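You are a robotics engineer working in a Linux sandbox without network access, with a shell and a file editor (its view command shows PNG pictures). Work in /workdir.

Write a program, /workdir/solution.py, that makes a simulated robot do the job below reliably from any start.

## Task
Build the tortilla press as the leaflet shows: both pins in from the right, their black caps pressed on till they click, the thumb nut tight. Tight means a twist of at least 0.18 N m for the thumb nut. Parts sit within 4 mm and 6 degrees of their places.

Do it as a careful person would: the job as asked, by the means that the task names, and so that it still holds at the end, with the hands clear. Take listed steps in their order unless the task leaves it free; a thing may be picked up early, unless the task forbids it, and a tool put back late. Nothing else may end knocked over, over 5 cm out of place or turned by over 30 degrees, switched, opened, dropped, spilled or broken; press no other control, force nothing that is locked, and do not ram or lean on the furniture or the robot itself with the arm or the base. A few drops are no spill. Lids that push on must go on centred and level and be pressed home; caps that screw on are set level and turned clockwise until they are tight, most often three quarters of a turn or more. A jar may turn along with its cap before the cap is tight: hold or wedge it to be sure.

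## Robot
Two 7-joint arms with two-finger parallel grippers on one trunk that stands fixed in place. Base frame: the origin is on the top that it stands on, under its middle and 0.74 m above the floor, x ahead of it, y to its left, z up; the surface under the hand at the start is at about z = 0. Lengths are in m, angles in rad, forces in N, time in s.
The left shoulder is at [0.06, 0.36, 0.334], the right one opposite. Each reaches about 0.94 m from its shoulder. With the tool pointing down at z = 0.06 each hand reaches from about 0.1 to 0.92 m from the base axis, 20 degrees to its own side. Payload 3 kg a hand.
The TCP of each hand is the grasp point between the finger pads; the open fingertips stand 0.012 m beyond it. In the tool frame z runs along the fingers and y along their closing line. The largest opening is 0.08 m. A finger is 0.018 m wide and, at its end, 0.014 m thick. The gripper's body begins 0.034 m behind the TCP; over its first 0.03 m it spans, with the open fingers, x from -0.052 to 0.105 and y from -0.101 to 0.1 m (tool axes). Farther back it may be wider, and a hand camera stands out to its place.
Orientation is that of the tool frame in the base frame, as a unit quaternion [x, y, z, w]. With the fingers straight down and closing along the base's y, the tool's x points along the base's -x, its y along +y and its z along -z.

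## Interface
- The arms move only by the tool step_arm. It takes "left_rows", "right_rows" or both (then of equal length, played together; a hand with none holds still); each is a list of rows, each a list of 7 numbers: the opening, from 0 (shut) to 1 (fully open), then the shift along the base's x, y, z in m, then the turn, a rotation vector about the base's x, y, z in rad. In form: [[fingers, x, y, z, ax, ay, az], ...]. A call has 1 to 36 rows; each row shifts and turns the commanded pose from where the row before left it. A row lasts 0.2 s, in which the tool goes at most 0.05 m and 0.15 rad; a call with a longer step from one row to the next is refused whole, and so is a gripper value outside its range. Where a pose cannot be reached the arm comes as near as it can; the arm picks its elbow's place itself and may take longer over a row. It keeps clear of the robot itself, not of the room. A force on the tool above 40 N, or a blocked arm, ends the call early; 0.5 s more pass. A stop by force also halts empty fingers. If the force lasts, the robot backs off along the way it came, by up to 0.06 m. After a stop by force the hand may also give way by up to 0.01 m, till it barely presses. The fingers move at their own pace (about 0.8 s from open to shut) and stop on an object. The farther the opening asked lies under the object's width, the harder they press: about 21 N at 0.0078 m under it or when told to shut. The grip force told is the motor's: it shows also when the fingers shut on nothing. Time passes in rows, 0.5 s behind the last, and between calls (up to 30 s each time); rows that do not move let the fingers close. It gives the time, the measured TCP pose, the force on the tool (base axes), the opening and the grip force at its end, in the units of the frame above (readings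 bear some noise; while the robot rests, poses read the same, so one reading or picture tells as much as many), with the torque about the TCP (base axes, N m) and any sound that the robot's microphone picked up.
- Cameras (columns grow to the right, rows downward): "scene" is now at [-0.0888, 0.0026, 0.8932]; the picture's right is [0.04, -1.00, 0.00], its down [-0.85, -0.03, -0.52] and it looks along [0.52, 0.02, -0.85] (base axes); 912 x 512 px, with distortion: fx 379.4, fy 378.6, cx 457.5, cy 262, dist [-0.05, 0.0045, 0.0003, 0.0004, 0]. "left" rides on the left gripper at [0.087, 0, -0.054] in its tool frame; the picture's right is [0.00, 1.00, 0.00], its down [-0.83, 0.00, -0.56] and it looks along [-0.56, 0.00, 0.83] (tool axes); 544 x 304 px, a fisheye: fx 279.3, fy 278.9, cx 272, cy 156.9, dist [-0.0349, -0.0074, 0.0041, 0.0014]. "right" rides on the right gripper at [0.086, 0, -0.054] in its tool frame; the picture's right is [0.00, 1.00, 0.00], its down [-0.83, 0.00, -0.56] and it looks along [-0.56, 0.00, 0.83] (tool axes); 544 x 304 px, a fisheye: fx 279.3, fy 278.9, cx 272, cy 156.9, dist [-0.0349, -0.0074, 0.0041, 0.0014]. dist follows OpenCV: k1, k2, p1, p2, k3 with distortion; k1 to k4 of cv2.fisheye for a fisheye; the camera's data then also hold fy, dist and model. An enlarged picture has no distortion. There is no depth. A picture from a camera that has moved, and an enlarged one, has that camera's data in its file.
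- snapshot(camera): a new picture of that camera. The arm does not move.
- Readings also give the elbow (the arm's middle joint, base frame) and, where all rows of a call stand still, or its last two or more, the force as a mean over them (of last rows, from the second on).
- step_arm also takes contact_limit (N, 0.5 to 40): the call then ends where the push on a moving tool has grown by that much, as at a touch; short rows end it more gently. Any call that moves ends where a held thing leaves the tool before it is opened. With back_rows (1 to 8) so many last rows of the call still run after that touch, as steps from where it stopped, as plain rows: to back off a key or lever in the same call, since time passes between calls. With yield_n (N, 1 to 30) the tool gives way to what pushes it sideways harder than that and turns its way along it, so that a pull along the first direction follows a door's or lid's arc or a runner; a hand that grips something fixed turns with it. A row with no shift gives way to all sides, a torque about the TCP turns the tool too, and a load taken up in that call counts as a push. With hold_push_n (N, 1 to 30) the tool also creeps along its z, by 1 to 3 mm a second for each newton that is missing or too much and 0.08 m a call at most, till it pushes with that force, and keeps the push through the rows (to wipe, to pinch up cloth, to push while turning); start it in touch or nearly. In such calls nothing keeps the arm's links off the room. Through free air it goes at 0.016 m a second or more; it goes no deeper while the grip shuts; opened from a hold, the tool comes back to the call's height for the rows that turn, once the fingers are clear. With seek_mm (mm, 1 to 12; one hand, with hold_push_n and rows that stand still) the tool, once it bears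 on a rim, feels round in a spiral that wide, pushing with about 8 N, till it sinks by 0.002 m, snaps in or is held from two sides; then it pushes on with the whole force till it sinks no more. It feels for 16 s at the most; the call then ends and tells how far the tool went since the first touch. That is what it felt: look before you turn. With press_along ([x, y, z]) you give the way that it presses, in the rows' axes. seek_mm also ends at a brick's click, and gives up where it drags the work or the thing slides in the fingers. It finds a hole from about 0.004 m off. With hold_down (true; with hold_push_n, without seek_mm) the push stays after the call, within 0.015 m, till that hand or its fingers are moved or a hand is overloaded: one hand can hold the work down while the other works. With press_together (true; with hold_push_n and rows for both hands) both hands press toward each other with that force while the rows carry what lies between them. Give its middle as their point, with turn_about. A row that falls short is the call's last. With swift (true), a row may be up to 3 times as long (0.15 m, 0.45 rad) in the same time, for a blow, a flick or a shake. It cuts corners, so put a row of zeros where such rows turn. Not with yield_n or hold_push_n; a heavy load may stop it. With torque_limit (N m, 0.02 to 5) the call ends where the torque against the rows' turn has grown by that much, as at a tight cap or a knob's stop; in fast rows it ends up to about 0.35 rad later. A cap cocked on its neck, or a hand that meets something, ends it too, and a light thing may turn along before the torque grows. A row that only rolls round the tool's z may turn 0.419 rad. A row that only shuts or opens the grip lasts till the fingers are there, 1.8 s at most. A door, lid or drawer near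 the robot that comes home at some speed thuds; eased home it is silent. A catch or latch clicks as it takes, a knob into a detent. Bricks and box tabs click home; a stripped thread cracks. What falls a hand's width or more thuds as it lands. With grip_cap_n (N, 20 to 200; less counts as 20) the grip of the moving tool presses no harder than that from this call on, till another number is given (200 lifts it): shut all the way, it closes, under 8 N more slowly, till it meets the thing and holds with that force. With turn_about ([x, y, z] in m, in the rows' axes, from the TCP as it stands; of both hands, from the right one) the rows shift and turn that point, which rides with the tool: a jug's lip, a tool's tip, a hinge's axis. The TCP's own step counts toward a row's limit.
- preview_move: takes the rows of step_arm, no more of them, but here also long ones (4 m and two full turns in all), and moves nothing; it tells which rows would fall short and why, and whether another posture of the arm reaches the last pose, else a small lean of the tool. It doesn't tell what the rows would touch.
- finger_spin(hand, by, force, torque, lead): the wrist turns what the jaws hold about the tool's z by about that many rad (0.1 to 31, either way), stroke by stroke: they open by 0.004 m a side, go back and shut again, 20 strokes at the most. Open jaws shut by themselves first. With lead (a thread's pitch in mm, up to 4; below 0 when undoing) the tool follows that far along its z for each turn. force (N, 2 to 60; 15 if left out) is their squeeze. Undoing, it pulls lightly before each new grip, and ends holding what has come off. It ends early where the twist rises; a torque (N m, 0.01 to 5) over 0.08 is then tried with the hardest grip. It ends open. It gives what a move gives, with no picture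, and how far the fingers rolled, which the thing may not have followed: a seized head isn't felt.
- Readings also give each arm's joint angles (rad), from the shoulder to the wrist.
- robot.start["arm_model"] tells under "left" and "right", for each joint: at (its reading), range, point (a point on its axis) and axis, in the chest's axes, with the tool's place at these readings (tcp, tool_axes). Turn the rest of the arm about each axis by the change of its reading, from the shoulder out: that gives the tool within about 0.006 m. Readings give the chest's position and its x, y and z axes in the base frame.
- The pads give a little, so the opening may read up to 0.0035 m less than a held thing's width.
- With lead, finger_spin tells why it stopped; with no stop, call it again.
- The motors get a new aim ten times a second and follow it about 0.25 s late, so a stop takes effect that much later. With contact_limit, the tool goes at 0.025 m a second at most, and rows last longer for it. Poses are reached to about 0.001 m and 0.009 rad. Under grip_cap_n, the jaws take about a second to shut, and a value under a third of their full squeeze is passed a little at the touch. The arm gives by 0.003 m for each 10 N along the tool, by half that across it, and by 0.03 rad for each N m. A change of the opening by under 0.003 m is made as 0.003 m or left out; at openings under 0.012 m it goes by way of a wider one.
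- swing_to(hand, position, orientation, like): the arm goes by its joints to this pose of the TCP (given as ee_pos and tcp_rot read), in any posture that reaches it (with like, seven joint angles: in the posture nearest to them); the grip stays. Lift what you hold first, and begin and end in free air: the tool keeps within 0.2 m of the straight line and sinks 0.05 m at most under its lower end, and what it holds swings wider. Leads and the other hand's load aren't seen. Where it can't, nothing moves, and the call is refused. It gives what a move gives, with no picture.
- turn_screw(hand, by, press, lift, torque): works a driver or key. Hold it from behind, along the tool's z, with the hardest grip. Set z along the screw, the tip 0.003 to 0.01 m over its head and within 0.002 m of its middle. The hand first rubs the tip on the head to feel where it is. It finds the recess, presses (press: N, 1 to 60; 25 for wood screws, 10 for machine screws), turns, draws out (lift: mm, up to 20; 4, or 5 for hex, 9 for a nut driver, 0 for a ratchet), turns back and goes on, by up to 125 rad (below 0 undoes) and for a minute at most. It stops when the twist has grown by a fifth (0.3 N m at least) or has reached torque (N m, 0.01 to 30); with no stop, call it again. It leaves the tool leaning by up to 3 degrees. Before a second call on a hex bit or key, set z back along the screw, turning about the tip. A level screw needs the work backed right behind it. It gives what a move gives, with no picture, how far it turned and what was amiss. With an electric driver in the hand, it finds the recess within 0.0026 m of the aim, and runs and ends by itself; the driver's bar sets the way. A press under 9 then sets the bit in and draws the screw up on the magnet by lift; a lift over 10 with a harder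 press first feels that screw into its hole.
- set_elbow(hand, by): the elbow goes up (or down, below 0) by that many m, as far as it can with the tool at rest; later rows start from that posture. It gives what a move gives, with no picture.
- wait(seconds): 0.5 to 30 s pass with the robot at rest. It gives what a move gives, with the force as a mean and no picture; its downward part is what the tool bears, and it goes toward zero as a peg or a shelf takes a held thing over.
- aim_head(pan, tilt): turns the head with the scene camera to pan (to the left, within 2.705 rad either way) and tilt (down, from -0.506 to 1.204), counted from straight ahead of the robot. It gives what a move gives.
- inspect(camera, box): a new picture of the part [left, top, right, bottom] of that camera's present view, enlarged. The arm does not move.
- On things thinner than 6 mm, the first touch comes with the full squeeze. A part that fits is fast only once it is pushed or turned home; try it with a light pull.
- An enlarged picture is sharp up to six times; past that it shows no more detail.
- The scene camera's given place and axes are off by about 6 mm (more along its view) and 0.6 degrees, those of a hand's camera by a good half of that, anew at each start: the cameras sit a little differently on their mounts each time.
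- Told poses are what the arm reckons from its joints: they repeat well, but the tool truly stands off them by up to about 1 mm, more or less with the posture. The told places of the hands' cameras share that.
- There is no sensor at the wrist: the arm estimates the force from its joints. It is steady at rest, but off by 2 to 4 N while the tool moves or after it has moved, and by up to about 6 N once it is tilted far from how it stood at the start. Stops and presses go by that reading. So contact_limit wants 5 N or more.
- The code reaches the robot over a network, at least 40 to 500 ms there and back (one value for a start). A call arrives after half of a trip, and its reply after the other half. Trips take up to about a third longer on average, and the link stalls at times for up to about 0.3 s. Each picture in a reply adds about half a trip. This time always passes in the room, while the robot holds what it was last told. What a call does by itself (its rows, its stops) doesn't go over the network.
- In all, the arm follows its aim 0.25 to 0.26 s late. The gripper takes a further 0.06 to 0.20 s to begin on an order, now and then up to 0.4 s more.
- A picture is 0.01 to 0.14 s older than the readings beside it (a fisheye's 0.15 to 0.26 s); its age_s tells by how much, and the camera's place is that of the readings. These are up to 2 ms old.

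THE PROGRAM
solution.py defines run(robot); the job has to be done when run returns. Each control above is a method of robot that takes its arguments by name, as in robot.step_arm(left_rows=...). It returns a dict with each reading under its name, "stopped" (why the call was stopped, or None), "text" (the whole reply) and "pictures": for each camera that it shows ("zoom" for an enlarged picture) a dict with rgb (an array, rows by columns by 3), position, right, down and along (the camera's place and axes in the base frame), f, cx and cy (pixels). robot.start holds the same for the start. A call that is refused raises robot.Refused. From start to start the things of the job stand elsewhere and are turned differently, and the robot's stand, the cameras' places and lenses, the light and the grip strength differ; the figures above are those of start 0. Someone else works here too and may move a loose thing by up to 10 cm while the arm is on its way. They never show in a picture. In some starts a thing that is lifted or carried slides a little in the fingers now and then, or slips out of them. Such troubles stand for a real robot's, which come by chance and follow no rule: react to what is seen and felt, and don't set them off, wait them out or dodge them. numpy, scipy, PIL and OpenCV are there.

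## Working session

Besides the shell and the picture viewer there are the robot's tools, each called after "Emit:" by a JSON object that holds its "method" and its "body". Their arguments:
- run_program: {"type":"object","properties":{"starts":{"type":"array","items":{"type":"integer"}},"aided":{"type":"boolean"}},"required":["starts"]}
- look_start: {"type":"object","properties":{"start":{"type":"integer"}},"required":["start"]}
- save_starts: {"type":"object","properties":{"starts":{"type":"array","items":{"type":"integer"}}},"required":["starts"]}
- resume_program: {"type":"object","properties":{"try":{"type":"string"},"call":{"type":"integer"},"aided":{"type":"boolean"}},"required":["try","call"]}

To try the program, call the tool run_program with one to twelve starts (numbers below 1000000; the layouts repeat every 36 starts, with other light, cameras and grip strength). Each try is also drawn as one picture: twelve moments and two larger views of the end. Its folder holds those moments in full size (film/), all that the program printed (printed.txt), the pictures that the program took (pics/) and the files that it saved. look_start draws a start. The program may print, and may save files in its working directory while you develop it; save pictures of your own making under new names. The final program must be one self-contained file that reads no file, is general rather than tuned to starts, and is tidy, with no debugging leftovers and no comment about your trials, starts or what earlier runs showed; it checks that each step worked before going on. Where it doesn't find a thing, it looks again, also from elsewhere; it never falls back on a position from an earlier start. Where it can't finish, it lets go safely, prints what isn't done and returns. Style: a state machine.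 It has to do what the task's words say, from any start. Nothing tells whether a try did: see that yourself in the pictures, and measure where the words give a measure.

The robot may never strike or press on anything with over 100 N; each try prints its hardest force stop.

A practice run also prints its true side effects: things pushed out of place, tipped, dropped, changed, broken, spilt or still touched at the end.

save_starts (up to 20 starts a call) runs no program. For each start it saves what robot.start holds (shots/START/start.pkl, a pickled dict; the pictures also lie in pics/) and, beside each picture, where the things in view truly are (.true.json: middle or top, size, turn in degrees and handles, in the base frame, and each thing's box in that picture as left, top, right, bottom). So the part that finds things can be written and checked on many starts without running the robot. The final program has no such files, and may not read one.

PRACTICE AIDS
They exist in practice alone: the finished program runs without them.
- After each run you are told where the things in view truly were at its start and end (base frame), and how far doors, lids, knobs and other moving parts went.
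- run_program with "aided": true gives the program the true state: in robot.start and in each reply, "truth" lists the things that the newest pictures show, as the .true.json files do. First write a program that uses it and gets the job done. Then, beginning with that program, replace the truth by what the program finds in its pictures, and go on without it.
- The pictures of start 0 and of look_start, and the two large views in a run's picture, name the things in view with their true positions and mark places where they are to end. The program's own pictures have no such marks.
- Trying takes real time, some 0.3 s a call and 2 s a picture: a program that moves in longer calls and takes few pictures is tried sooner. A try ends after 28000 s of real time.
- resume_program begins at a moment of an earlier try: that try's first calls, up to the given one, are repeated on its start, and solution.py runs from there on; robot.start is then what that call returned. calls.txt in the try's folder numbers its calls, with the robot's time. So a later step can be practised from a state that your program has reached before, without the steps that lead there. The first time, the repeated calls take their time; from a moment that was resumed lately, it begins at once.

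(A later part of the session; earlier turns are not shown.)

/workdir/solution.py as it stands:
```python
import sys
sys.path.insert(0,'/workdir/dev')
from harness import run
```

```bash
cd /workdir; cat src/70_grasps.py src/80_survey.py
```

```text
# ---------------------------------------------------------------- planning how to take and to place

PAD_MIDDLE = 3.5 * MM
PAD = np.mgrid[-7.5:8, 0:1, -3.5:11].reshape(3, -1).T * MM
HAND_CORNERS = np.concatenate(HAND.hulls + [FINGER.hulls[0] * (1, 0, 1)])
HAND_PROBES = np.concatenate(HAND.hulls + [HAND.skin[::17, 0]])
FINGER_PROBES = np.concatenate(FINGER.hulls)
HOVER = 60 * MM
RISE = 40 * MM
GOOD_GAP = 18 * MM
LAY_BY_COST = 1.5

Grasp = namedtuple('Grasp', 'tool width cost family')
Visit = namedtuple('Visit', 'cost tool opening empty loaded')
Plan = namedtuple('Plan', 'cost arm grasp origin pick site place')


class Site(namedtuple('Site', 'pose way run tilt', defaults=(-Z, 4 * MM, 92 * DEG))):
    """Where a thing is taken or put: it comes in along `way` over the last `run`,
    and the hand may lean by `tilt` at the most."""

    @property
    def entry(self):
        return frame(-self.way * self.run)

    @property
    def above(self):
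        return frame(Z * RISE) @ self.entry

    def mouth(self, kind):
        """Where the thing's leading end is as it begins to go in."""
        lead = (kind.corners @ self.pose[:3, :3].T @ self.way).max()
        return self.pose[:3, 3] + self.way * (lead - self.run)


def backed(tool, length):
    """The tool pose drawn back along the fingers."""
    return tool @ frame(-Z * length)


def tool_axes(closing, approach):
    return np.array([np.cross(closing, approach), closing, approach]).T


@cache
def grasps_of(kind):
    """Every way to take such a thing: the tool's pose in its frame, its width there, and a demerit."""
    grasps = []
    for number, hold in enumerate(kind.holds):
        signs = (1,) if kind.turned or len(kind.twins) > 1 and not hold.axis[2] else (1, -1)
        pitches = (0,) if kind.turned and hold.axis[2] else range(0, 360, 10)
        length = np.linalg.norm(hold.slide)
        slides = np.linspace(-1, 1, 2 * int(np.ceil(length / (12 * MM))) + 1) * (length > 0)
        for sign, pitch, slide, depth in itertools.product(signs, pitches, slides, np.arange(0, 10, 1.5) * MM):
            closing = sign * hold.axis
            approach = turn(closing * pitch * DEG) @ (-X if closing[2] else -Z)
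            tool = frame(hold.aim + slide * hold.slide - (PAD_MIDDLE + depth) * approach, tool_axes(closing, approach))
            touch = PAD[hold.covers(apply(tool, PAD))]
            span = np.linalg.norm(np.ptp(touch, axis=0)) if len(touch) else 0
            if span > 6.5 * MM:
                cost = 2 * max(1 - span / (15 * MM), 0) + depth / (16 * MM) + slide ** 2 * length / (50 * MM)
                grasps.append(Grasp(tool, hold.width, cost, (number, sign, pitch, round(slide * length / 0.03))))
    tools, solids = np.array([grasp.tool for grasp in grasps]), kind.shape.solids
    clear = HAND.cloud.gaps(tools, solids, GOOD_GAP) > 4 * MM
    for finger in range(2):
        poses = np.array([grasp.tool @ finger_poses(grasp.width + 2 * MM)[finger] for grasp in grasps])
        clear &= FINGER.cloud.gaps(poses, solids, MM) > 0.5 * MM
    return [grasp for grasp, ok in zip(grasps, clear) if ok]


def presses_of(kind):
    """Ways to set the edge of the shut fingertips against the upper end of a turned thing."""
    end = frame(Z * kind.corners[:, 2].max())
    return [Grasp(end @ frame(rotation=tool_axes(side * Y, turn(Y * lean * DEG) @ X)) @ placed(-9 * side, 0, -12),
                  0.0, abs(lean - 30) / 20, (lean, side)) for lean in (20, 30, 40, 50) for side in (1, -1)]


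def least_gaps(shape, paths, solids):
    """For each of several paths (columns) the least room round the shape at any of their poses (rows)."""
    paths = np.array(paths)
    return shape.cloud.gaps(paths.reshape(-1, 4, 4), solids, GOOD_GAP).reshape(paths.shape[:2]).min(0)


class Field:
    """Rough distances to some solids, laid out round a point for quick lookups."""

    PITCH, SIZE = 3 * MM, np.array([150, 150, 100])

    def __init__(self, solids, point):
        self.low = np.r_[point[:2] - self.PITCH * self.SIZE[:2] / 2, -2 * self.PITCH]
        self.distances = np.full(self.SIZE, GOOD_GAP, np.float32)
        for i, (pose, half) in enumerate(zip(solids.poses, solids.halves)):
            reach = np.abs(pose[:3, :3]) @ half + GOOD_GAP
            box = tuple(slice(a, b + 1) for a, b in zip(*self.cells(pose[:3, 3] + np.array([-reach, reach]))))
            points = np.moveaxis(np.mgrid[box], 0, -1) * self.PITCH + self.low
            near = solids.pick([i]).distances(points.reshape(-1, 3)).reshape(points.shape[:3])
            self.distances[box] = np.minimum(self.distances[box], near)

    def cells(self, points):
        return np.clip((points - self.low) / self.PITCH + 0.5, 0, self.SIZE - 1).astype(np.int32)

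    def gaps(self, poses, probes):
        """The least distance of the probes (shared, or a set for each pose) at each pose."""
        cells = self.cells(probes @ poses[:, :3, :3].transpose(0, 2, 1) + poses[:, None, :3, 3])
        return self.distances[cells[..., 0], cells[..., 1], cells[..., 2]].min(1)


class Access:
    """How a hand can stand at a site, for each grasp (rows) and each equal turn of the thing (columns).

    The other arm counts as parked unless its solids are given; `leeway` is taken off the room that is asked for."""

    def __init__(self, cell, thing, site, grasps, beside=None, leeway=0.0):
        self.cell, self.site, self.grasps, self.beside, self.leeway = cell, site, grasps, beside, leeway
        self.room, self.mouth = cell.world.solids(thing), site.mouth(thing.kind)
        self.turns = thing.kind.levelled(site.pose) @ thing.kind.symmetries
        self.holds = np.array([grasp.tool for grasp in grasps])
        self.visits, self.refusals = {}, Counter()

    @cached_property
    def leans(self):
        """What the lean of the hand costs; infinite where it's too much or the hand is under the table."""
        heights = (self.turns[:, 2] @ self.holds).reshape(-1, 4)
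        tilts = np.arccos(np.clip(-heights[:, 2], -1, 1))
        lowest = (heights[:, :3] @ HAND_CORNERS.T).min(1) + heights[:, 3]
        possible = (tilts < self.site.tilt) & (lowest > 0.5 * MM - self.leeway)
        return np.where(possible, 0.7 * tilts ** 2 + 2 * np.abs(heights[:, 1]), np.inf).reshape(len(self.holds), -1)

    @cached_property
    def hopes(self):
        """Rough costs: those of the lean and of the room round the hand."""
        field = Field(Solids.join([self.room] + [arm.model.column for arm in self.cell.arms]), self.site.pose[:3, 3])
        hopes = self.leans.copy()
        for index, grasp in enumerate(self.grasps):
            possible = np.isfinite(hopes[index])
            if possible.any():
                tools = self.turns[possible] @ grasp.tool
                fingers = np.concatenate([apply(pose, FINGER_PROBES) for pose in finger_poses(grasp.width + 4 * MM)])
                palm = field.gaps(tools, HAND_PROBES)
                free = (palm > -self.leeway) & (field.gaps(tools, fingers) > -MM - self.leeway)
                hopes[index, possible] += np.where(free, self.palm_cost(palm), np.inf)
        return hopes

    @staticmethod
    def palm_cost(gaps):
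        return 1.2 * (1 - gaps / GOOD_GAP) + 1.5 * np.maximum(1 - gaps / (6 * MM), 0)

    def visit(self, arm, index):
        """The best way for this arm to stand there with that grasp, or None."""
        family = arm, self.grasps[index].family
        if (arm, index) not in self.visits and self.refusals[family] < 4:
            tools, costs, openings = self.fitting(arm, index)
            visit = self.visits[arm, index] = self.reaching(arm, tools, costs, openings) if len(tools) else None
            self.refusals[family] += 0 if visit else 2 if len(tools) else 0.5
        return self.visits.get((arm, index))

    def best(self, arm):
        """The best way for this arm to stand there with any of the grasps, or None."""
        visits = [visit._replace(cost=visit.cost + grasp.cost) for index, grasp in enumerate(self.grasps)
                  for visit in [self.visit(arm, index)] if visit]
        return min(visits, key=lambda visit: visit.cost, default=None)

    def obstacles(self, arm):
        return Solids.join([self.room, self.beside or arm.other.parked])

    def fitting(self, arm, index):
        """The tool poses for that grasp in which the hand has room to come and go, their costs and openings."""
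        grasp, site = self.grasps[index], self.site
        chosen = np.argsort(self.hopes[index])[:min(np.isfinite(self.hopes[index]).sum(), 24)]
        chosen = chosen[arm.model.may_reach(self.turns[chosen] @ grasp.tool)]
        tools, costs = self.turns[chosen] @ grasp.tool, self.leans[index, chosen]
        solids = Solids.join([self.obstacles(arm), arm.model.column])
        empty = [backed(tools, HOVER * share) for share in (0, 0.2, 0.5, 1)]
        loaded = [(frame() + site.entry) / 2 @ tools, site.entry @ tools,
                  (site.entry + site.above) / 2 @ tools, site.above @ tools]
        palm = least_gaps(HAND, empty + loaded, solids)
        shut = least_gaps(FINGER, [path @ finger for path in loaded for finger in finger_poses(grasp.width)], solids)
        openings = grasp.width + np.array([16, 10, 6]) * MM * (grasp.width > 0)
        gaps = np.array([least_gaps(FINGER, [path @ finger for path in empty[:3] for finger in finger_poses(opening)],
                                    solids) for opening in openings])
        free = (np.minimum(gaps, shut) > 0.8 * MM - self.leeway) & (palm > 1.8 * MM - self.leeway)
        tight = np.where(free, np.maximum(1 - gaps / (4 * MM), 0), np.inf) + [[0], [0.2], [0.6]]
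        keep = free.any(0)
        return tools[keep], (costs + self.palm_cost(palm) + tight.min(0))[keep], openings[tight.argmin(0)][keep]

    def reaching(self, arm, tools, costs, openings):
        """The best of the tool poses that the arm can reach and come to, or None."""
        room, above = self.obstacles(arm), self.site.above @ tools
        postures, strains = arm.postures(tools, room)
        ends = []
        for poses in (backed(tools, HOVER), above):
            end, reached = arm.model.solve(poses, postures, 8)
            strains = np.maximum(strains, np.where(reached, arm.strain(end, room), np.inf))
            ends.append(end)
        costs = costs + strains + [not arm.camera.sees(pose, self.mouth, room) for pose in above]
        best = costs.argmin()
        if np.isinf(costs[best]):
            return None
        return Visit(costs[best], tools[best], openings[best], ends[0][best], ends[1][best])


def plan_transfer(start, end):
    """The best grasp that serves at both sites, or None."""
    grasps, best, found = start.grasps, None, 0
    hopes = [grasp.cost for grasp in grasps] + start.hopes.min(1) + end.hopes.min(1)
    arms = start.cell.arms_for((start.site.pose + end.site.pose)[:3, 3] / 2)
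    for index in np.argsort(hopes):
        if np.isinf(hopes[index]) or best and (found > 8 or hopes[index] > best.cost - 0.5):
            break
        for arm in arms:
            pick = start.visit(arm, index)
            place = pick and end.visit(arm, index)
            if place:
                plan = Plan(grasps[index].cost + pick.cost + place.cost, arm, grasps[index],
                            start.site, pick, end.site, place)
                best, found = min(best or plan, plan, key=lambda p: p.cost), found + 1
                if plan.cost < hopes[index] + 1.5:
                    break
    return best


def free_spots(world, thing, radius):
    """Level places with room for a thing of that radius: on each surface the best toward either side."""
    others = [other for other in world.things if other is not thing]
    rims = np.concatenate([apply(other.pose, other.shape.edges[:, 0]) for other in others])
    skin = np.concatenate([apply(other.pose, other.shape.skin[:, 0]) for other in others])
    grid = np.mgrid[0.34:0.7:0.005, -0.3:0.3:0.005, 0:1].reshape(3, -1).T
    solids = Solids.join([other.solids for other in others])
    tops = solids.poses[:, 2, 3] + solids.halves[:, 2]
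    covered = (np.abs(solids.local(grid)[..., :2]) < solids.halves[:, None, :2]).all(2)
    firm = (solids.poses[:, 2, 2] > 0.999) & (solids.halves[:, :2].min(1) > 14.5 * MM)
    grid[:, 2] = (covered * (tops * firm)[:, None]).max(0)
    for seat in world.seats(TALL_POST) + world.seats(DOWEL):
        grid = grid[np.linalg.norm(grid[:, :2] - seat[:2, 3], axis=1) > 0.04]
    spots = {}
    for level in np.unique(grid[grid[:, 2] < 0.08, 2]):
        points = grid[grid[:, 2] == level]
        rim, wall = (cKDTree(things[:, :2]).query(points[:, :2])[0]
                     for things in (rims[rims[:, 2] > level - MM], skin[skin[:, 2] > level + 2 * MM]))
        for side in (-1, 1):
            merits = np.minimum(wall, 0.07) - 0.3 * np.linalg.norm(points[:, :2] - (0.5, 0.2 * side), axis=1)
            merits[(rim < min(radius + 4 * MM, 0.05)) | (wall < radius + 12 * MM)] = -np.inf
            if np.isfinite(merits.max()):
                spots[level, merits.argmax()] = points[merits.argmax()]
    return list(spots.values())


def lay_bys(world, thing):
    """Sites where the thing could be put down for a while."""
    kind = thing.kind
    for up in kind.rests:
        rolls = kind.turned and not up[2]
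        radius = np.linalg.norm(np.cross(kind.corners, up), axis=1).max() + 15 * MM * rolls
        for spot in free_spots(world, thing, radius):
            if np.linalg.norm(spot[:2] - thing.position[:2]) > 20 * MM:
                for yaw in (0,) if kind.turned and up[2] else (0, 90, 180, 270):
                    yield Site(kind.resting(up, spot, yaw * DEG))


def grasps_for(thing):
    """The grasps of its kind; for an angular thing that leans, also those that take it as if it lay flat."""
    grasps, up = grasps_of(thing.kind), thing.pose[2, :3]
    face = np.round(up / np.abs(up).max() * 0.6)
    if thing.kind.turned or not 8 * DEG < angle_between(face, up) < 30 * DEG:
        return grasps
    flat = frame(rotation=turn_onto(face, up))
    return grasps + [Grasp(flat @ tool, width + 3 * MM, cost + 2, (family, 'askew')) for tool, width, cost, family in grasps]


def origin_of(world, thing):
    """The site where a thing lies; out of a seat it has to be drawn some way."""
    seats = world.seats(thing.kind) + [world.base.pose @ step.seat for step in STEPS if step.kind is thing.kind]
    seated = any(np.linalg.norm(seat[:3, 3] - thing.position) < 20 * MM for seat in seats)
    return Site(thing.pose, run=22 * MM) if seated else Site(thing.pose)


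def plan_move(cell, thing, site, beside=None):
    """How to bring the thing to the site, or else to a lay-by from where it's easier; None if there's no way."""
    grasps = grasps_for(thing)
    demerits = np.array([grasp.cost for grasp in grasps])
    start, end = Access(cell, thing, origin_of(cell.world, thing), grasps), Access(cell, thing, site, grasps, beside)
    best = plan_transfer(start, end)
    if best and best.cost < 3 * LAY_BY_COST:
        return best

    def hope(stop):
        return sum((demerits + stop.leans.min(1) + access.hopes.min(1)).min() for access in (start, end))

    stops = [Access(cell, thing, lay_by, grasps) for lay_by in lay_bys(cell.world, thing)]
    found = 0
    for stop in sorted(stops, key=hope):
        if found > 3 or hope(stop) + LAY_BY_COST >= (best.cost if best else np.inf):
            break
        first = plan_transfer(start, stop)
        second = first and plan_transfer(stop, end)
        if first:
            cost = max(first.cost, second.cost) + 0.3 * min(first.cost, second.cost) if second else first.cost + 50
            plan = first._replace(cost=cost + LAY_BY_COST)
            best, found = min(best or plan, plan, key=lambda p: p.cost), found + bool(second)
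    return best


# ---------------------------------------------------------------- surveying the table

def blocks(*bounds):
    """Boxes from their bounds in mm."""
    shape = Shape(1000)
    for xs, ys, zs in bounds:
        shape.box(xs, ys, zs)
    return shape.solids


ENVELOPE = blocks(((-400, 1300), (-900, 900), (-50, 0)), ((-400, 1300), (548, 700), (0, 1500)),
                  ((-400, 1300), (-900, -510), (0, 300)), ((-130, 50), (-50, 50), (0, 1000)))
UNSEEN_PARTS = blocks(((280, 900), (-500, 540), (0, 125)))
UNSEEN_STAND = blocks(((80, 380), (-260, 310), (0, 270)))
OVERVIEWS = [((0.5, 0.17), 0, 0.29), ((0.46, 0.13), -90 * DEG, 0.29)]


def patch(centre, half, heights=(0, 0.04)):
    """The corners of a level box."""
    return np.array([(centre[0] + a * half[0], centre[1] + b * half[1], z)
                     for a in (-1, 1) for b in (-1, 1) for z in heights])


def scene_views(cell, low=TABLE[0], high=TABLE[1]):
    """Enlarged pictures of the scene camera that cover that part of the table."""
    counts = np.ceil(np.subtract(high, low) / (0.24, 0.35))
    size = np.subtract(high, low) / counts
    views = [cell.look(cell.head, np.eye(4), patch(low + size * (i + 0.5, j + 0.5), size / 2 + 0.015), cell.head_stance)
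             for i in range(int(counts[0])) for j in range(int(counts[1]))]
    return [view for view in views if view]


def standpoint():
    return Estimate(shift=0.5 * MM, rotation=0.03 * DEG)


def survey(cell):
    """Find the press base, calibrate the cameras on it, and find what stays put; gives the views taken."""
    world = cell.world
    world.room = Solids.join([ENVELOPE, UNSEEN_PARTS, UNSEEN_STAND])
    for arm in cell.arms:
        arm.park()
    world.room, world.things = Solids(), []
    views = scene_views(cell)
    base = sight_base(views, (0.3, -0.25), (0.72, 0.25))
    if not base:
        raise Trouble('the press base is not to be seen')
    calibrate(views, [base], [2, 2, 1.5, 1], [(views[0], base.pose)])
    take_white(views, base)
    world.things.append(base)
    unseen = [UNSEEN_STAND] * len(Search(world, views, (0.1, -0.25), (0.45, 0.25)).find([LEAFLET]))
    world.room = Solids.join([ENVELOPE, UNSEEN_PARTS, *unseen])
    tiles, sightings = [], []
    for arm in cell.arms:
        for (x, y), heading, range_ in OVERVIEWS:
            arm.stand_to_see(np.array([x, base.position[1] + y * arm.side, 0.13]), range_, heading * arm.side, 20 * DEG)
            stance = standpoint()
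            view = arm.look(patch(base.position, (0.14, 0.1), [0.032]), stance)
            seen = view and sight_base([view], base.position[:2] - 0.04, base.position[:2] + 0.04)
            if seen:
                sightings.append((view, seen.pose))
            tiles += [arm.look(patch((x, base.position[1] + y * arm.side), (0.115, 0.115)), stance)
                      for x in (0.27, 0.46, 0.66) for y in (0.19, 0.39)]
        arm.park()
    if len({id(view.mount) for view, _ in sightings}) < len(cell.arms):
        raise Trouble('a hand camera does not see the press base')
    views += [view for view, _ in sightings]
    calibrate(views, [base], [2, 2, 1.5, 1], sightings)
    take_white(views, base)
    views += [view for view in tiles if view]
    world.room = Solids.join([ENVELOPE, *unseen])
    Search(world, views).find([PIN_BOARD, POST_BOARD])
    calibrate(views, [thing for thing in world.things if thing.kind is not LEAFLET], [3, 2, 1.5, 1])
    return views


def blind_spot(world, views, low, high):
    """The middle of the part of the table that the views show least well."""
    xs, ys = (np.arange(a, b, 0.02) for a, b in zip(low, high))
    points = np.stack(np.meshgrid(xs, ys, [0.015]), -1).reshape(-1, 3)
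    screen, seen = world.solids(), {}
    for view in views:
        seen[id(view.stance)] = seen.get(id(view.stance), False) | in_sight(view, points, screen)
    lack = 0.5 ** sum(seen.values()) * (screen.distances(points + 0.03 * Z).min(0) > 0)
    for stand in world.all(LEAFLET):
        lack *= stand.solids.distances(points).min(0) > 0.016
    lack *= np.hypot(points[:, 0] - 0.06, np.abs(points[:, 1]) - 0.36) > 0.12
    nearness = np.exp(-((points[:, None] - points[None]) ** 2).sum(2) / 0.08 ** 2)
    return points[(nearness @ lack * (lack > 0)).argmax()]


def hunt(cell, kinds, views, low=TABLE[0], high=TABLE[1], looks=6):
    """Search the views for these things, and take more views while some are missing; gives those."""
    missing = Search(cell.world, views, low, high).find(kinds)
    for look in range(looks):
        if not missing:
            break
        spot = blind_spot(cell.world, views, low, high)
        arm = cell.arms_for(spot)[0]
        arm.other.park()
        arm.stand_to_see(spot, 0.32, look * 135 * DEG, 15 * DEG)
        view = arm.look(patch(spot, (0.11, 0.11)), standpoint())
        views = views + [view] * bool(view)
        missing = Search(cell.world, views, np.maximum(spot[:2] - 0.13, low), np.minimum(spot[:2] + 0.13, high)).find(missing)
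    return missing
```

```bash
cd /workdir; cat src/85_sight.py src/90_job.py
```

```text
# ---------------------------------------------------------------- close looks

PLAIN = 0.5


def around(points, margin):
    return np.concatenate([points + margin * side * axis for side in (-1, 1) for axis in (X, Y, Z)])


def confirm(thing, views, screen, reaches):
    """Fit a thing within what is believed of it; gives how well the views then bear it out."""
    fit([Match(view, thing) for view in views], [thing], screen, np.array(reaches) * MM)
    edges, colour, _ = support(thing, views, screen)
    thing.score = edges * min(1, 0.5 + colour)
    return thing.score


def resight(world, thing, views):
    """Bring a loose thing's pose up to date from close views; tells whether it's still about there."""
    kind, screen = thing.kind, world.solids(thing)
    guesses = [thing.pose] + [thing.pose @ alike for alike in kind.lookalikes if kind.radius < 0.04 or kind is LEVER]
    fits = []
    for guess, reaches in [(thing.pose, [1.5, 1, 0.7])] + [(guess, [5, 4, 3, 2, 1.5, 1]) for guess in guesses]:
        free = Thing(kind, guess).believe(0.6 * reaches[0] * MM, min(15 * DEG, 1.2 * reaches[0] * MM / kind.radius))
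        confirm(free, views, screen, reaches)
        rest = Thing(kind, world.at_rest(free, 3 * MM, thing))
        if rest.pose is not free.pose:
            rest.believe((3 * MM, 3 * MM, 0.2 * MM), (0.05 * DEG, 0.05 * DEG, 5 * DEG))
            rest.score = confirm(rest, views, screen, reaches[-4:]) + 0.05
        fits += [free, rest]
    best = max(fits, key=lambda fitted: fitted.score)
    if best.score > PLAIN:
        thing.pose, thing.score = kind.matched(best.pose, thing.pose), best.score
    return best.score > PLAIN


def sight_load(arm, views):
    """Bring up to date how the load sits in the fingers; tells whether the views show it there."""
    thing, tool = arm.load.thing, arm.pose
    screen = arm.cell.world.solids(thing)

    def fitted(slip, loose, reaches):
        aside, down, pitch = slip
        pivot = tool @ frame((aside, 0, PAD_MIDDLE + down), turn(Y * pitch)) @ frame(-Z * PAD_MIDDLE)
        guess = Thing(thing.kind, pivot @ arm.load.grasp)
        guess.believe(np.array([loose, 0.3, loose]) * MM, np.array([0.4, 1.5 * loose, 0.6]) * DEG, tool[:3, :3])
        confirm(guess, views, screen, reaches)
        return guess

    best = fitted((0, 0, 0), 0.25, [1.5, 1, 0.7, 0.5])
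    best.score += 0.05
    for slip in itertools.product((0, 5 * MM), (0, 4 * MM, 9 * MM), np.array([0, 12, -12, 30, -30]) * DEG):
        best = max(best, fitted(slip, 3 if any(slip) else 1.5, [3, 2, 1.5, 1, 0.7, 0.5]), key=lambda guess: guess.score)
        if best.score > 0.62:
            break
    if best.score > PLAIN:
        thing.pose, thing.score = best.pose, best.score
        arm.load = Load(thing, inverse(tool) @ best.pose)
    return best.score > PLAIN


def witness(cell, points, ignored):
    """A picture of the points by the scene camera, lined up with the press."""
    world = cell.world
    view = cell.look(cell.head, np.eye(4), points, Estimate(shift=1.5 * MM, rotation=LOCKED))
    press = [world.base, *world.base.riders]
    fit([Match(view, thing) for thing in press], [view.stance], world.solids(ignored, *press), np.array([3, 2, 1.5, 1]) * MM)
    return view


def register(world, views, ignored):
    """Set the press, with all that is built into it, where these views show it; gives how well they do."""
    base = world.base
    base.move_to(BASE.resting(Z, base.position * (1, 1, 0), np.arctan2(*base.pose[1::-1, 0])))
    base.believe(np.array([2, 2, 0.6]) * MM, np.array([0.08, 0.08, 0.6]) * DEG)
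    press = [base, *base.riders]
    matches = [Match(view, thing) for thing in press for view in views]
    fit(matches, [base], world.solids(ignored, *press), np.array([3, 2, 1.5, 1, 0.7, 0.5]) * MM)
    shares = np.array([edges_found(thing, view, world.solids(ignored, thing)) for view, thing in matches])
    return (shares[:, 0].sum() + 6) / (shares[:, 1].sum() + 10)


# ---------------------------------------------------------------- the job

ENTRY_GAP = 4 * MM
SEATED = 3.5 * MM
TOUCH = 8
SEATING_PUSH = 12
CAP_PUSH = 32
NUT_TWIST = 0.28
NUT_LEAD = 1.25
ATTEMPTS = 8
PINS = LONG_PIN, SHORT_PIN
PARTS = [*PINS, TALL_POST, TALL_POST, PLATE, LEVER, BLOCK, GRIP, NUT, SHORT_POST, SHORT_POST, CAP, CAP, DOWEL, DOWEL]


class Job:
    """The state machine. Each state is a method that returns the next one."""

    def __init__(self, robot):
        self.cell = Cell(robot)
        self.world = self.cell.world
        self.built, self.troubles = {}, Counter()
        self.part = self.plan = self.bracing = self.beside = None
        self.direct = False

    def run(self):
        state = self.survey_table
        while state:
            state = self.advance(state)

    def advance(self, state):
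        return state()

    @property
    def step(self):
        return STEPS[len(self.built)]

    @property
    def arm(self):
        return self.plan.arm

    def seat(self, step):
        """The step's site with the part all the way in, following the part that it goes into."""
        base = self.world.base.pose
        site = Site(base @ step.seat, base[:3, :3] @ step.way, step.run + ENTRY_GAP, (3 if step.kind is NUT else 92) * DEG)
        if step.anchor:
            meant = base @ next(other.seat for other in STEPS if other.name == step.anchor)
            mouth = site.mouth(step.kind)
            site = site._replace(pose=shifted(site.pose, apply(self.built[step.anchor].pose @ inverse(meant), mouth) - mouth))
        return site

    def goal(self):
        """The site where the fingers are to let go of the present part."""
        site, short = self.seat(self.step), self.step.short
        return site._replace(pose=shifted(site.pose, -site.way * short), run=site.run - short)

    # -------- finding and taking a part

    def survey_table(self):
        hunt(self.cell, PARTS, survey(self.cell))
        for thing in self.world.things:
            if thing.kind.holds:
                thing.pose = self.world.at_rest(thing, 3 * MM)
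        return self.choose

    def choose(self):
        if len(self.built) == len(STEPS):
            return self.finish
        loose = [thing for thing in self.world.all(self.step.kind) if thing not in self.built.values()]
        site, self.beside = self.goal(), None
        if self.step.kind is CAP:
            left, self.bracing = self.cell.left, self.behind(self.cell.left, self.built[self.step.anchor], ENTRY_GAP)
            self.beside = left.solids_at(self.bracing.empty, self.bracing.tool, 0)
        plans = [(plan, thing) for thing in ([self.part] if self.part in loose else loose)
                 for plan in [plan_move(self.cell, thing, site, self.beside)] if plan]
        if not plans:
            raise Trouble(f'no way to take the {self.step.name}')
        self.plan, self.part = min(plans, key=lambda pair: pair[0].cost)
        self.direct = self.plan.site is site
        return self.approach

    def approach(self):
        """Come over the part and look at it from two heights."""
        arm, part, pick = self.arm, self.part, self.plan.pick
        arm.other.park()
        arm.grip(pick.opening)
        arm.travel(pick.empty, backed(pick.tool, HOVER))
        planned, stance, views = self.plan.origin.pose, Estimate(), []
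        for height in (HOVER, HOVER / 2):
            if views:
                arm.exits = [arm.aim]
                arm.aim_at(backed(part.pose @ inverse(planned) @ pick.tool, height))
            views.append(arm.look(around(part.corners, 8 * MM), stance))
            if not resight(self.world, part, views):
                raise Trouble(f'the {self.step.name} is not where it was')
            change = step_between(planned, part.pose)
            if np.linalg.norm(change[:3]) > 4 * MM or np.linalg.norm(change[3:]) > 7 * DEG:
                arm.withdraw()
                return self.choose
        return self.grasp

    def grasp(self):
        arm, part, plan = self.arm, self.part, self.plan
        tool = part.pose @ inverse(plan.origin.pose) @ plan.pick.tool
        if distance(arm.aim, backed(tool, HOVER / 2)) > MM:
            arm.go(backed(tool, HOVER / 2))
        if arm.move(tool, contact_limit=TOUCH, settle=3) and distance(arm.pose, tool) > 2.5 * MM:
            raise Trouble(f'the hand met something on its way to the {self.step.name}')
        arm.grip(0)
        if not -4 * MM < arm.width - plan.grasp.width < 3 * MM:
            raise Trouble(f'the fingers did not get hold of the {self.step.name}')
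        off_centre = (inverse(arm.pose) @ tool)[1, 3]
        arm.load = Load(part, frame(-Y * off_centre) @ inverse(arm.pose) @ part.pose)
        arm.exits = [plan.origin.above @ arm.aim]
        arm.withdraw()
        return self.carry

    # -------- putting it in

    def look_at_load(self, mouth=None):
        """Check how the part sits in the fingers; gives the hand's view, which also takes in the mouth."""
        arm, part = self.arm, self.part
        points = part.corners if mouth is None else np.r_[part.corners, around(mouth[None], 25 * MM)]
        views = [arm.look(around(points, 5 * MM))]
        if part.kind in PINS and mouth is not None:
            views.append(witness(self.cell, around(np.array([mouth, part.position]), 40 * MM), part))
        if not sight_load(arm, views):
            raise Trouble(f'the {self.step.name} is not seen in the fingers')
        views[0].screen = Solids.join([views[0].screen, part.solids])
        return views[0]

    def carry(self):
        arm, part = self.arm, self.part
        self.look_at_load()
        site = self.goal() if self.direct else self.plan.site
        held = Grasp(inverse(arm.load.grasp), self.plan.grasp.width, 0, None)
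        place = Access(self.cell, part, site, [held], self.beside if self.direct else None, 2 * MM).best(arm)
        if not place:
            raise Trouble(f'the {self.step.name} cannot be put in as it is held')
        self.plan = self.plan._replace(site=site, place=place)
        arm.travel(place.loaded, site.above @ place.tool)
        return self.lay_down if not self.direct else self.brace if self.beside else self.line_up

    def tool_for(self, site):
        """The pose of the tool in which its load is at the site."""
        return self.part.kind.matched(site.pose, self.part.pose) @ inverse(self.arm.load.grasp)

    def lay_down(self):
        arm, site = self.arm, self.plan.site
        self.look_at_load()
        tool, arm.exits = self.tool_for(site), [arm.aim]
        arm.aim_at(site.entry @ tool)
        arm.move(shifted(tool, -Z * 0.5 * MM), contact_limit=TOUCH, settle=2)
        self.let_go()
        return self.choose

    def line_up(self):
        """Bring the part before its hole, measuring it against the press."""
        arm, step, views = self.arm, self.step, []
        arm.exits = [arm.aim]
        for _ in range(3):
            views = views[:1] + [self.look_at_load(self.goal().mouth(step.kind))]
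            if step.kind not in PINS:
                if register(self.world, views, self.part) < PLAIN:
                    raise Trouble('the press is not where it was')
                if step.anchor:
                    self.confirm_built(step.anchor, views)
            site = self.goal()
            tool = site.entry @ self.tool_for(site)
            if distance(arm.pose, tool) < 0.7 * MM:
                break
            arm.aim_at(tool)
        self.plan = self.plan._replace(site=site)
        return self.insert

    def confirm_built(self, name, views):
        """Fit a part that is in its place, within the play that it has there; gives how well the views show it."""
        step, part = next(step for step in STEPS if step.name == name), self.built.get(name, self.part)
        if step.way[1]:
            part.believe(np.array([0.1, 0.1, 2]) * MM, 0.02 * DEG, part.pose[:3, :3])
        else:
            part.believe(np.array([1, 1, 0.4]) * MM, np.array([0.5, 0.5, 2]) * DEG)
        return confirm(part, views, self.world.solids(part, self.part), [3, 2, 1.5, 1, 0.7])

    def still_to_go(self):
        site = self.plan.site
        return (site.pose[:3, 3] - self.part.position) @ site.way

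    def insert(self):
        arm, site, kind = self.arm, self.plan.site, self.step.kind
        arm.exits.insert(0, arm.aim)
        self.cell.sounds = ''
        arm.move(shifted(arm.aim, site.way * (self.still_to_go() + 0.5 * MM)), 5 * MM, 2, contact_limit=TOUCH)
        if self.still_to_go() > SEATED and site.way[2] < -0.9:
            arm.feel_in(site.way, SEATING_PUSH)
        if self.still_to_go() > SEATED:
            raise Trouble(f'the {self.step.name} does not go in')
        if kind in (CAP, NUT):
            return self.press_cap if kind is CAP else self.screw_nut
        self.let_go()
        return self.push_pin if kind in PINS else self.verify

    def let_go(self):
        arm = self.arm
        arm.load, arm.exits = None, [backed(arm.aim, HOVER)]
        arm.grip(self.plan.place.opening)
        arm.withdraw()

    # -------- pins, caps and the nut

    def behind(self, arm, thing, run, pose=None):
        """How the arm can set its shut fingertips against the end of a pin or a cap, coming from `run` away."""
        pose = thing.pose if pose is None else pose
        visit = Access(self.cell, thing, Site(pose, -pose[:3, 2], run), presses_of(thing.kind)).best(arm)
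        if not visit:
            raise Trouble(f'the {arm.name} hand cannot get behind the {thing.kind.name}')
        return visit

    def come_behind(self, arm, visit, back):
        """Shut the fingers and bring them to that shift from where they are to press."""
        arm.grip(0)
        arm.travel(visit.loaded, shifted(visit.tool, back + RISE * Z))
        arm.exits = [arm.aim]
        arm.aim_at(shifted(visit.tool, back))

    def push_pin(self):
        arm, pin, seat = self.arm, self.part, self.seat(self.step)
        run = (seat.pose[:3, 3] - pin.position) @ seat.way + 2 * ENTRY_GAP
        visit = self.behind(arm, pin, run, seat.pose)
        self.come_behind(arm, visit, -seat.way * run)
        arm.move(visit.tool, pace=5 * MM, contact_limit=TOUCH, settle=2)
        pin.pose = shifted(seat.pose, arm.pose[:3, 3] - visit.tool[:3, 3])
        arm.exits = [backed(shifted(arm.aim, -seat.way * 10 * MM), HOVER / 2)]
        arm.withdraw()
        return self.verify

    def brace(self):
        """Set the left fingertips against the head of the pin."""
        arm, way = self.cell.left, self.seat(self.step).way
        self.come_behind(arm, self.bracing, way * ENTRY_GAP)
        arm.exits = [shifted(arm.aim, way * ENTRY_GAP + RISE * Z)]
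        arm.go(self.bracing.tool, settle=2)
        return self.line_up

    def press_cap(self):
        """Squeeze cap and pin between the hands, little by little, until the cap snaps on."""
        cell, way, strokes = self.cell, self.plan.site.way, 0
        while 'snap' not in cell.sounds and -self.arm.force @ way < CAP_PUSH and strokes < 12:
            cell.squeeze(way * 2 * MM)
            strokes += 1
        cell.squeeze(-way * (2 * strokes + 1) * MM)
        cell.left.withdraw()
        if 'snap' not in cell.sounds:
            raise Trouble(f'the {self.step.name} does not click')
        self.let_go()
        return self.verify

    def screw_nut(self):
        arm = self.arm
        for _ in range(4):
            stopped = arm.command('finger_spin', hand=arm.name, by=31, force=20, torque=NUT_TWIST, lead=NUT_LEAD)
            arm.load, arm.aim = None, arm.pose
            if stopped:
                break
        self.let_go()
        return self.verify

    # -------- checking

    def verify(self):
        arm, part, step = self.arm, self.part, self.step
        seat = self.seat(step).pose
        part.pose = seat
        views = [arm.look(around(part.corners, 20 * MM))]
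        register(self.world, views, part)
        part.pose = seat = self.seat(step).pose
        score = self.confirm_built(step.name, views)
        off, askew = part.kind.misfit(part.pose, seat)
        if score < PLAIN or off > 2.5 * MM or askew > 4 * DEG:
            raise Trouble(f'the {step.name} is not in its place')
        self.built[step.name] = part
        self.world.base.riders.append(part)
        return self.choose

    def finish(self):
        for arm in self.cell.arms:
            arm.park()


def run(robot):
    Job(robot).run()
```

```bash
cd /workdir; cat cfg.py build.py dev/harness.py lg.sh ov.py; ls dev
```

```text
import sys,json,subprocess
subprocess.run(['python3','/workdir/build.py'])
c={}
for a in sys.argv[1:]:
    k,v=a.split('=',1); c[k]=v.split(',') if k=='stop' else v
if 'ck' in c:
    import glob; r,n=c['ck'].split('/')[:2]; f=sorted(glob.glob(f'/workdir/runs/{r}*/ck/{int(n):04}_{c.pop("at","")}*'),key=lambda f:__import__('os').path.getmtime(f)); c['ck']=f[0]; print(f)
json.dump(c,open('/workdir/dev/cfg.json','w'))
open('/workdir/solution.py','w').write("import sys\nsys.path.insert(0,'/workdir/dev')\nfrom harness import run\n")
import glob,sys
src=''.join(open(f).read() for f in sorted(glob.glob('/workdir/src/*.py')))
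open('/workdir/dev/sol.py','w').write(src)
if len(sys.argv)>1:
    extra='' if sys.argv[1]=='-' else '\n\n'+open(sys.argv[1]).read()
    open('/workdir/solution.py','w').write(src+extra)
"""Development wrapper: logs calls and fits, saves checkpoints. solution.py: from harness import run"""
import sys, os, json, pickle, time, traceback
sys.path.insert(0,'/workdir/dev')
import sol; from sol import *
from dv import overlay
np.set_printoptions(precision=2,suppress=True,linewidth=200)
CFG=json.load(open('/workdir/dev/cfg.json'))
LOG=None; T0=time.time()
def log(*a):
    if LOG: print(*a,file=LOG,flush=True)
    else: print(*a)
def mm(v): return (np.asarray(v)*1000).round(1)
def show(d): return f'{mm(d[:3])} {(np.asarray(d[3:])/DEG).round(1)}'
class Proxy:
    def __init__(s,robot,n=0): s.robot,s.n,s.start,s.Refused=robot,n,robot.start,robot.Refused
    def __getattr__(s,name):
        def call(**k):
            s.n+=1
            try: r=getattr(s.robot,name)(**k)
            except s.Refused as e: log(f'  #{s.n} {name} REFUSED {e}'); raise
            if name!='inspect':
                o={a:b for a,b in k.items() if not a.endswith('rows') and a not in('like','orientation','position','hand')}
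                for h in('left','right'):
                    if k.get('hand')==h or h+'_rows' in k:
                        rows=np.array(k.get(h+'_rows',[[0]*7])); m=f"{len(rows)}r {mm(rows[:,1:4].sum(0))}" if h+'_rows' in k else name
                        log(f"  #{s.n} t{r['t']:.0f} {h[0]} {m} {o or ''} -> {mm(r[h+'_ee_pos'])} F{np.round(r[h+'_ft_force'],1)} w{r[h+'_gripper_width']*1000:.1f}",'STOP' if r['stopped'] else '')
                odd=[l for l in r['text'].split('\n') if l.strip() and not l.startswith(('left_','right_','t:','chest','head')) and 'joints allow' not in l]
                if odd: log('     ',' | '.join(odd).replace("; the commanded pose now lies on the row's line, as far along as the tool got",'').replace('the force on the tool changed by as much as was asked','touch')[:500])
            return r
        return call
KNOWN={'stopped','text','t','pictures','truth','chest position','chest axes','head pan, tilt'}
GLOB={id(v):k for k,v in vars(sol).items() if isinstance(v,Kind)}; GLOB.update({id(v.shape):k+'.shape' for k,v in vars(sol).items() if isinstance(v,Kind)})
class P(pickle.Pickler):
    def persistent_id(s,o): return 'robot' if isinstance(o,Proxy) else GLOB.get(id(o))
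class U(pickle.Unpickler):
    robot=None
    def persistent_load(s,k): return s.robot if k=='robot' else eval(k,vars(sol))
def load(path,robot=None):
    u=U(open(path,'rb')); u.robot=robot; return u.load()
def save(obj,path): P(open(path,'wb')).dump(obj)
ROBOT=None; N=[0]
def picture(tag,view,bodies,screen):
    N[0]+=1; os.makedirs('ov',exist_ok=True)
    cv2.imwrite(f'ov/{ROBOT.n if ROBOT else 0:04}_{tag}.jpg',overlay(view,bodies,screen)[...,::-1])
def wrap():
    r0,s0,g0,c0,p0=sol.resight,sol.sight_load,sol.register,sol.confirm,sol.plan_move
    def keep(tag,*a):
        if CFG.get('keep'): os.makedirs('fits',exist_ok=True); save(a,f'fits/{ROBOT.n:04}_{tag}.pkl')
    def resight(world,thing,views):
        keep('see',world,thing,views); b=thing.pose; ok=r0(world,thing,views)
        log(f'   resight {thing.kind.name} {ok} {thing.score:.2f} d',show(step_between(b,thing.pose)),'at',mm(thing.position),thing.pose[:3,2].round(2)); picture('see',views[-1],[thing],world.solids(thing)); return ok
    def sight_load(arm,view):
        keep('load',arm,view); b=arm.load.grasp; ok=s0(arm,view); t=arm.load.thing
        log(f'   load {ok} {t.score:.2f} d',show(step_between(b,arm.load.grasp))); [picture('load'+'h'*i,v,[t],arm.cell.world.solids(t)) for i,v in enumerate(view)]; return ok
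    def register(world,views,ignored):
        keep('reg',world,views,ignored); b=world.base.pose; s=g0(world,views,ignored)
        log(f'   register {s:.2f} d',show(step_between(b,world.base.pose)),'at',mm(world.base.position)); picture('reg',views[-1],[world.base,*world.base.riders],Solids.join([views[-1].screen,ignored.solids])); return s
    def confirm(thing,views,screen,reaches):
        b=thing.pose; s=c0(thing,views,screen,reaches)
        if sys._getframe(1).f_code.co_name not in('resight','fitted'):
            log(f'   confirm {thing.kind.name} {s:.2f} d',show(step_between(b,thing.pose))); picture('conf',views[-1],[thing],screen)
        return s
    def plan_move(cell,thing,site,*a):
        t=time.time(); p=p0(cell,thing,site,*a); tilt=lambda v:int(np.degrees(np.arccos(np.clip(-v.tool[2,2],-1,1)))+.5)
        log(f'   plan {thing.kind.name} {mm(thing.position)} {time.time()-t:.0f}s',p and f'{p.arm.name} {p.cost:.1f} g {p.grasp.cost:.1f} {p.grasp.family} pick {p.pick.cost:.1f}/{tilt(p.pick)} place {p.place.cost:.1f}/{tilt(p.place)} {"" if p.site is site else mm(p.site.pose[:3,3])}'); return p
    sol.resight,sol.sight_load,sol.register,sol.confirm,sol.plan_move=resight,sight_load,register,confirm,plan_move
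def upgrade(job):
    for a in job.cell.arms: a.__dict__.setdefault('exits',[])
    job.cell.__dict__.setdefault('sounds','')
    for k in ('beside',): job.__dict__.setdefault(k,None)
def run(robot):
    global LOG,ROBOT
    LOG=open('log.txt','w'); wrap(); ROBOT=robot=Proxy(robot); os.makedirs('ck',exist_ok=True)
    sol.print=lambda *a:(log('PRINT',*a),print(*a))
    if 'arm_model' not in robot.start or robot.start['t']>0:
        robot.n=int(os.path.basename(CFG['ck']).split('_')[0]); job,name=load(CFG['ck'],robot); state=getattr(job,CFG.get('state') or name); upgrade(job)
    else: job=Job(robot); state=job.survey_table
    try:
        if CFG.get('exp'):
            g=dict(globals(),job=job,robot=robot); exec(open(CFG['exp']).read(),g); return
        while state:
            name=state.__name__; st=STEPS[len(job.built)].name if len(job.built)<len(STEPS) else 'end'
            log(f'== #{robot.n} {name} [{st}] real {time.time()-T0:.0f} cpu {time.process_time():.0f}')
            save((job,name),f'ck/{robot.n:04}_{name}.pkl')
            if CFG.get('stop')==[st,name]: break
            state=job.advance(state)
    except Exception:
        log(traceback.format_exc()); print(traceback.format_exc()[-300:])
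    log(f'== #{robot.n} end real {time.time()-T0:.0f} cpu {time.process_time():.0f}')
#!/bin/sh
# lg.sh run [from-pattern] [n]
d=$(ls -d /workdir/runs/$1* | tail -1); sed -n "/${2:-.}/,\$p" $d/log.txt | cut -c1-${4:-165} | head -${3:-90}
import sys,glob
from PIL import Image, ImageDraw
run,cols,size=sys.argv[1],int(sys.argv[2]),int(sys.argv[3])
d=sorted(glob.glob(f'/workdir/runs/{run}*'))[-1]
fs=[]
for a in sys.argv[4:]:
    if a[0]=='p': fs+=sorted(glob.glob(f'{d}/pics/{int(a[1:]):03}_*.png'))
    elif a[0]=='f': fs+=sorted(glob.glob(f'{d}/film/{a[1:]}*'))
    else:
        n,_,t=a.partition('_'); fs+=sorted(glob.glob(f'{d}/ov/{int(n):04}_{t}*'))
ims=[Image.open(f).convert('RGB') for f in fs]
h=max(int(size*i.size[1]/i.size[0]) for i in ims)
im=Image.new('RGB',(cols*size,h*((len(fs)+cols-1)//cols)))
for i,(a,f) in enumerate(zip(ims,fs)):
    a=a.resize((size,int(size*a.size[1]/a.size[0])),Image.LANCZOS)
    if '/pics/' in f: a=a.point(lambda v:int(255*(v/255)**.7))
    ImageDraw.Draw(a).text((3,3),f.split('/')[-1][:-4],fill='yellow')
    im.paste(a,(size*(i%cols),h*(i//cols)))
im.save('/workdir/v/a.png'); print(im.size,[i.size for i in ims])
__pycache__
both.sh
cfg.json
data.py
dv.py
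fake.py
harness.py
meas.py
meas2.py
sol.py
t1.py
t10.py
t11.py
t12.py
t13.py
t14.py
t15.py
t16.py
t17.py
t18.py
t2.py
t3.py
t4.py
t5.py
t6.py
t7.py
t8.py
t9.py
worlds
xl.py
```

```bash
cd /workdir; ./lg.sh 017 . 60; python3 ov.py 017 2 700 282
```

```text
== #274 insert [cap of the long pin] real 1 cpu 1
  #275 t451 r 6r [ 0.1 15.5  0. ] {'contact_limit': 8} -> [582.6 -75.8  46.6] F[ 1.7 -2.2  1.9] w17.0 STOP
      stopped in row 6 (right hand): touch
== #275 press_cap [cap of the long pin] real 4 cpu 1
  #276 t452 l 3r [-0. -2. -0.]  -> [582.5 129.1  48.8] F[0.5 4.  1.5] w0.0 
  #276 t452 r 3r [0. 2. 0.]  -> [582.4 -75.7  46.7] F[ 2.1 -4.7  1.1] w17.0 
  #277 t454 l 3r [-0. -2. -0.]  -> [583.2 129.   48.9] F[-0.9  8.2  1.4] w0.0 
  #277 t454 r 3r [0. 2. 0.]  -> [583.  -75.4  46.7] F[ 0.5 -9.   1.5] w17.0 
  #278 t455 l 3r [-0. -2. -0.]  -> [583.3 129.   49.1] F[-0.9 10.8  1.6] w0.0 
  #278 t455 r 3r [0. 2. 0.]  -> [583.  -74.5  46.7] F[ -0.9 -11.4   1.9] w17.0 
      heard: snap
  #279 t456 l 3r [0. 7. 0.]  -> [582.4 130.   48.1] F[ 0.2 -1.3  1.9] w0.0 
  #279 t456 r 3r [-0. -7. -0.]  -> [582.7 -74.8  46.6] F[1.5 1.8 0.7] w17.0 
  #280 t457 r 1r [0. 0. 0.]  -> [583.  -76.8  46.6] F[ 1.5 -0.9  0.5] w34.0 
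  #281 t459 r 6r [ -2.6 -40.7  44. ]  -> [ 579.7 -117.8   90.1] F[ 0.1 -1.1  0.1] w34.0 
== #281 verify [cap of the long pin] real 14 cpu 1
   register 0.72 d [-0.3 -0.  -0.2] [0.  0.1 0.4] at [479.8  22.9  -0.6]
   confirm cap 0.48 d [0.4 0.1 0.1] [0. 0. 0.]
Traceback (most recent call last):
  File "/workdir/dev/harness.py", line 86, in run
    state=job.advance(state)
  File "/workdir/dev/sol.py", line 2125, in advance
    return state()
  File "/workdir/dev/sol.py", line 2373, in verify
    raise Trouble(f'the {step.name} is not in its place')
sol.Trouble: the cap of the long pin is not in its place

== #282 end real 15 cpu 1
(1400, 700) [(544, 544), (544, 544)]
```

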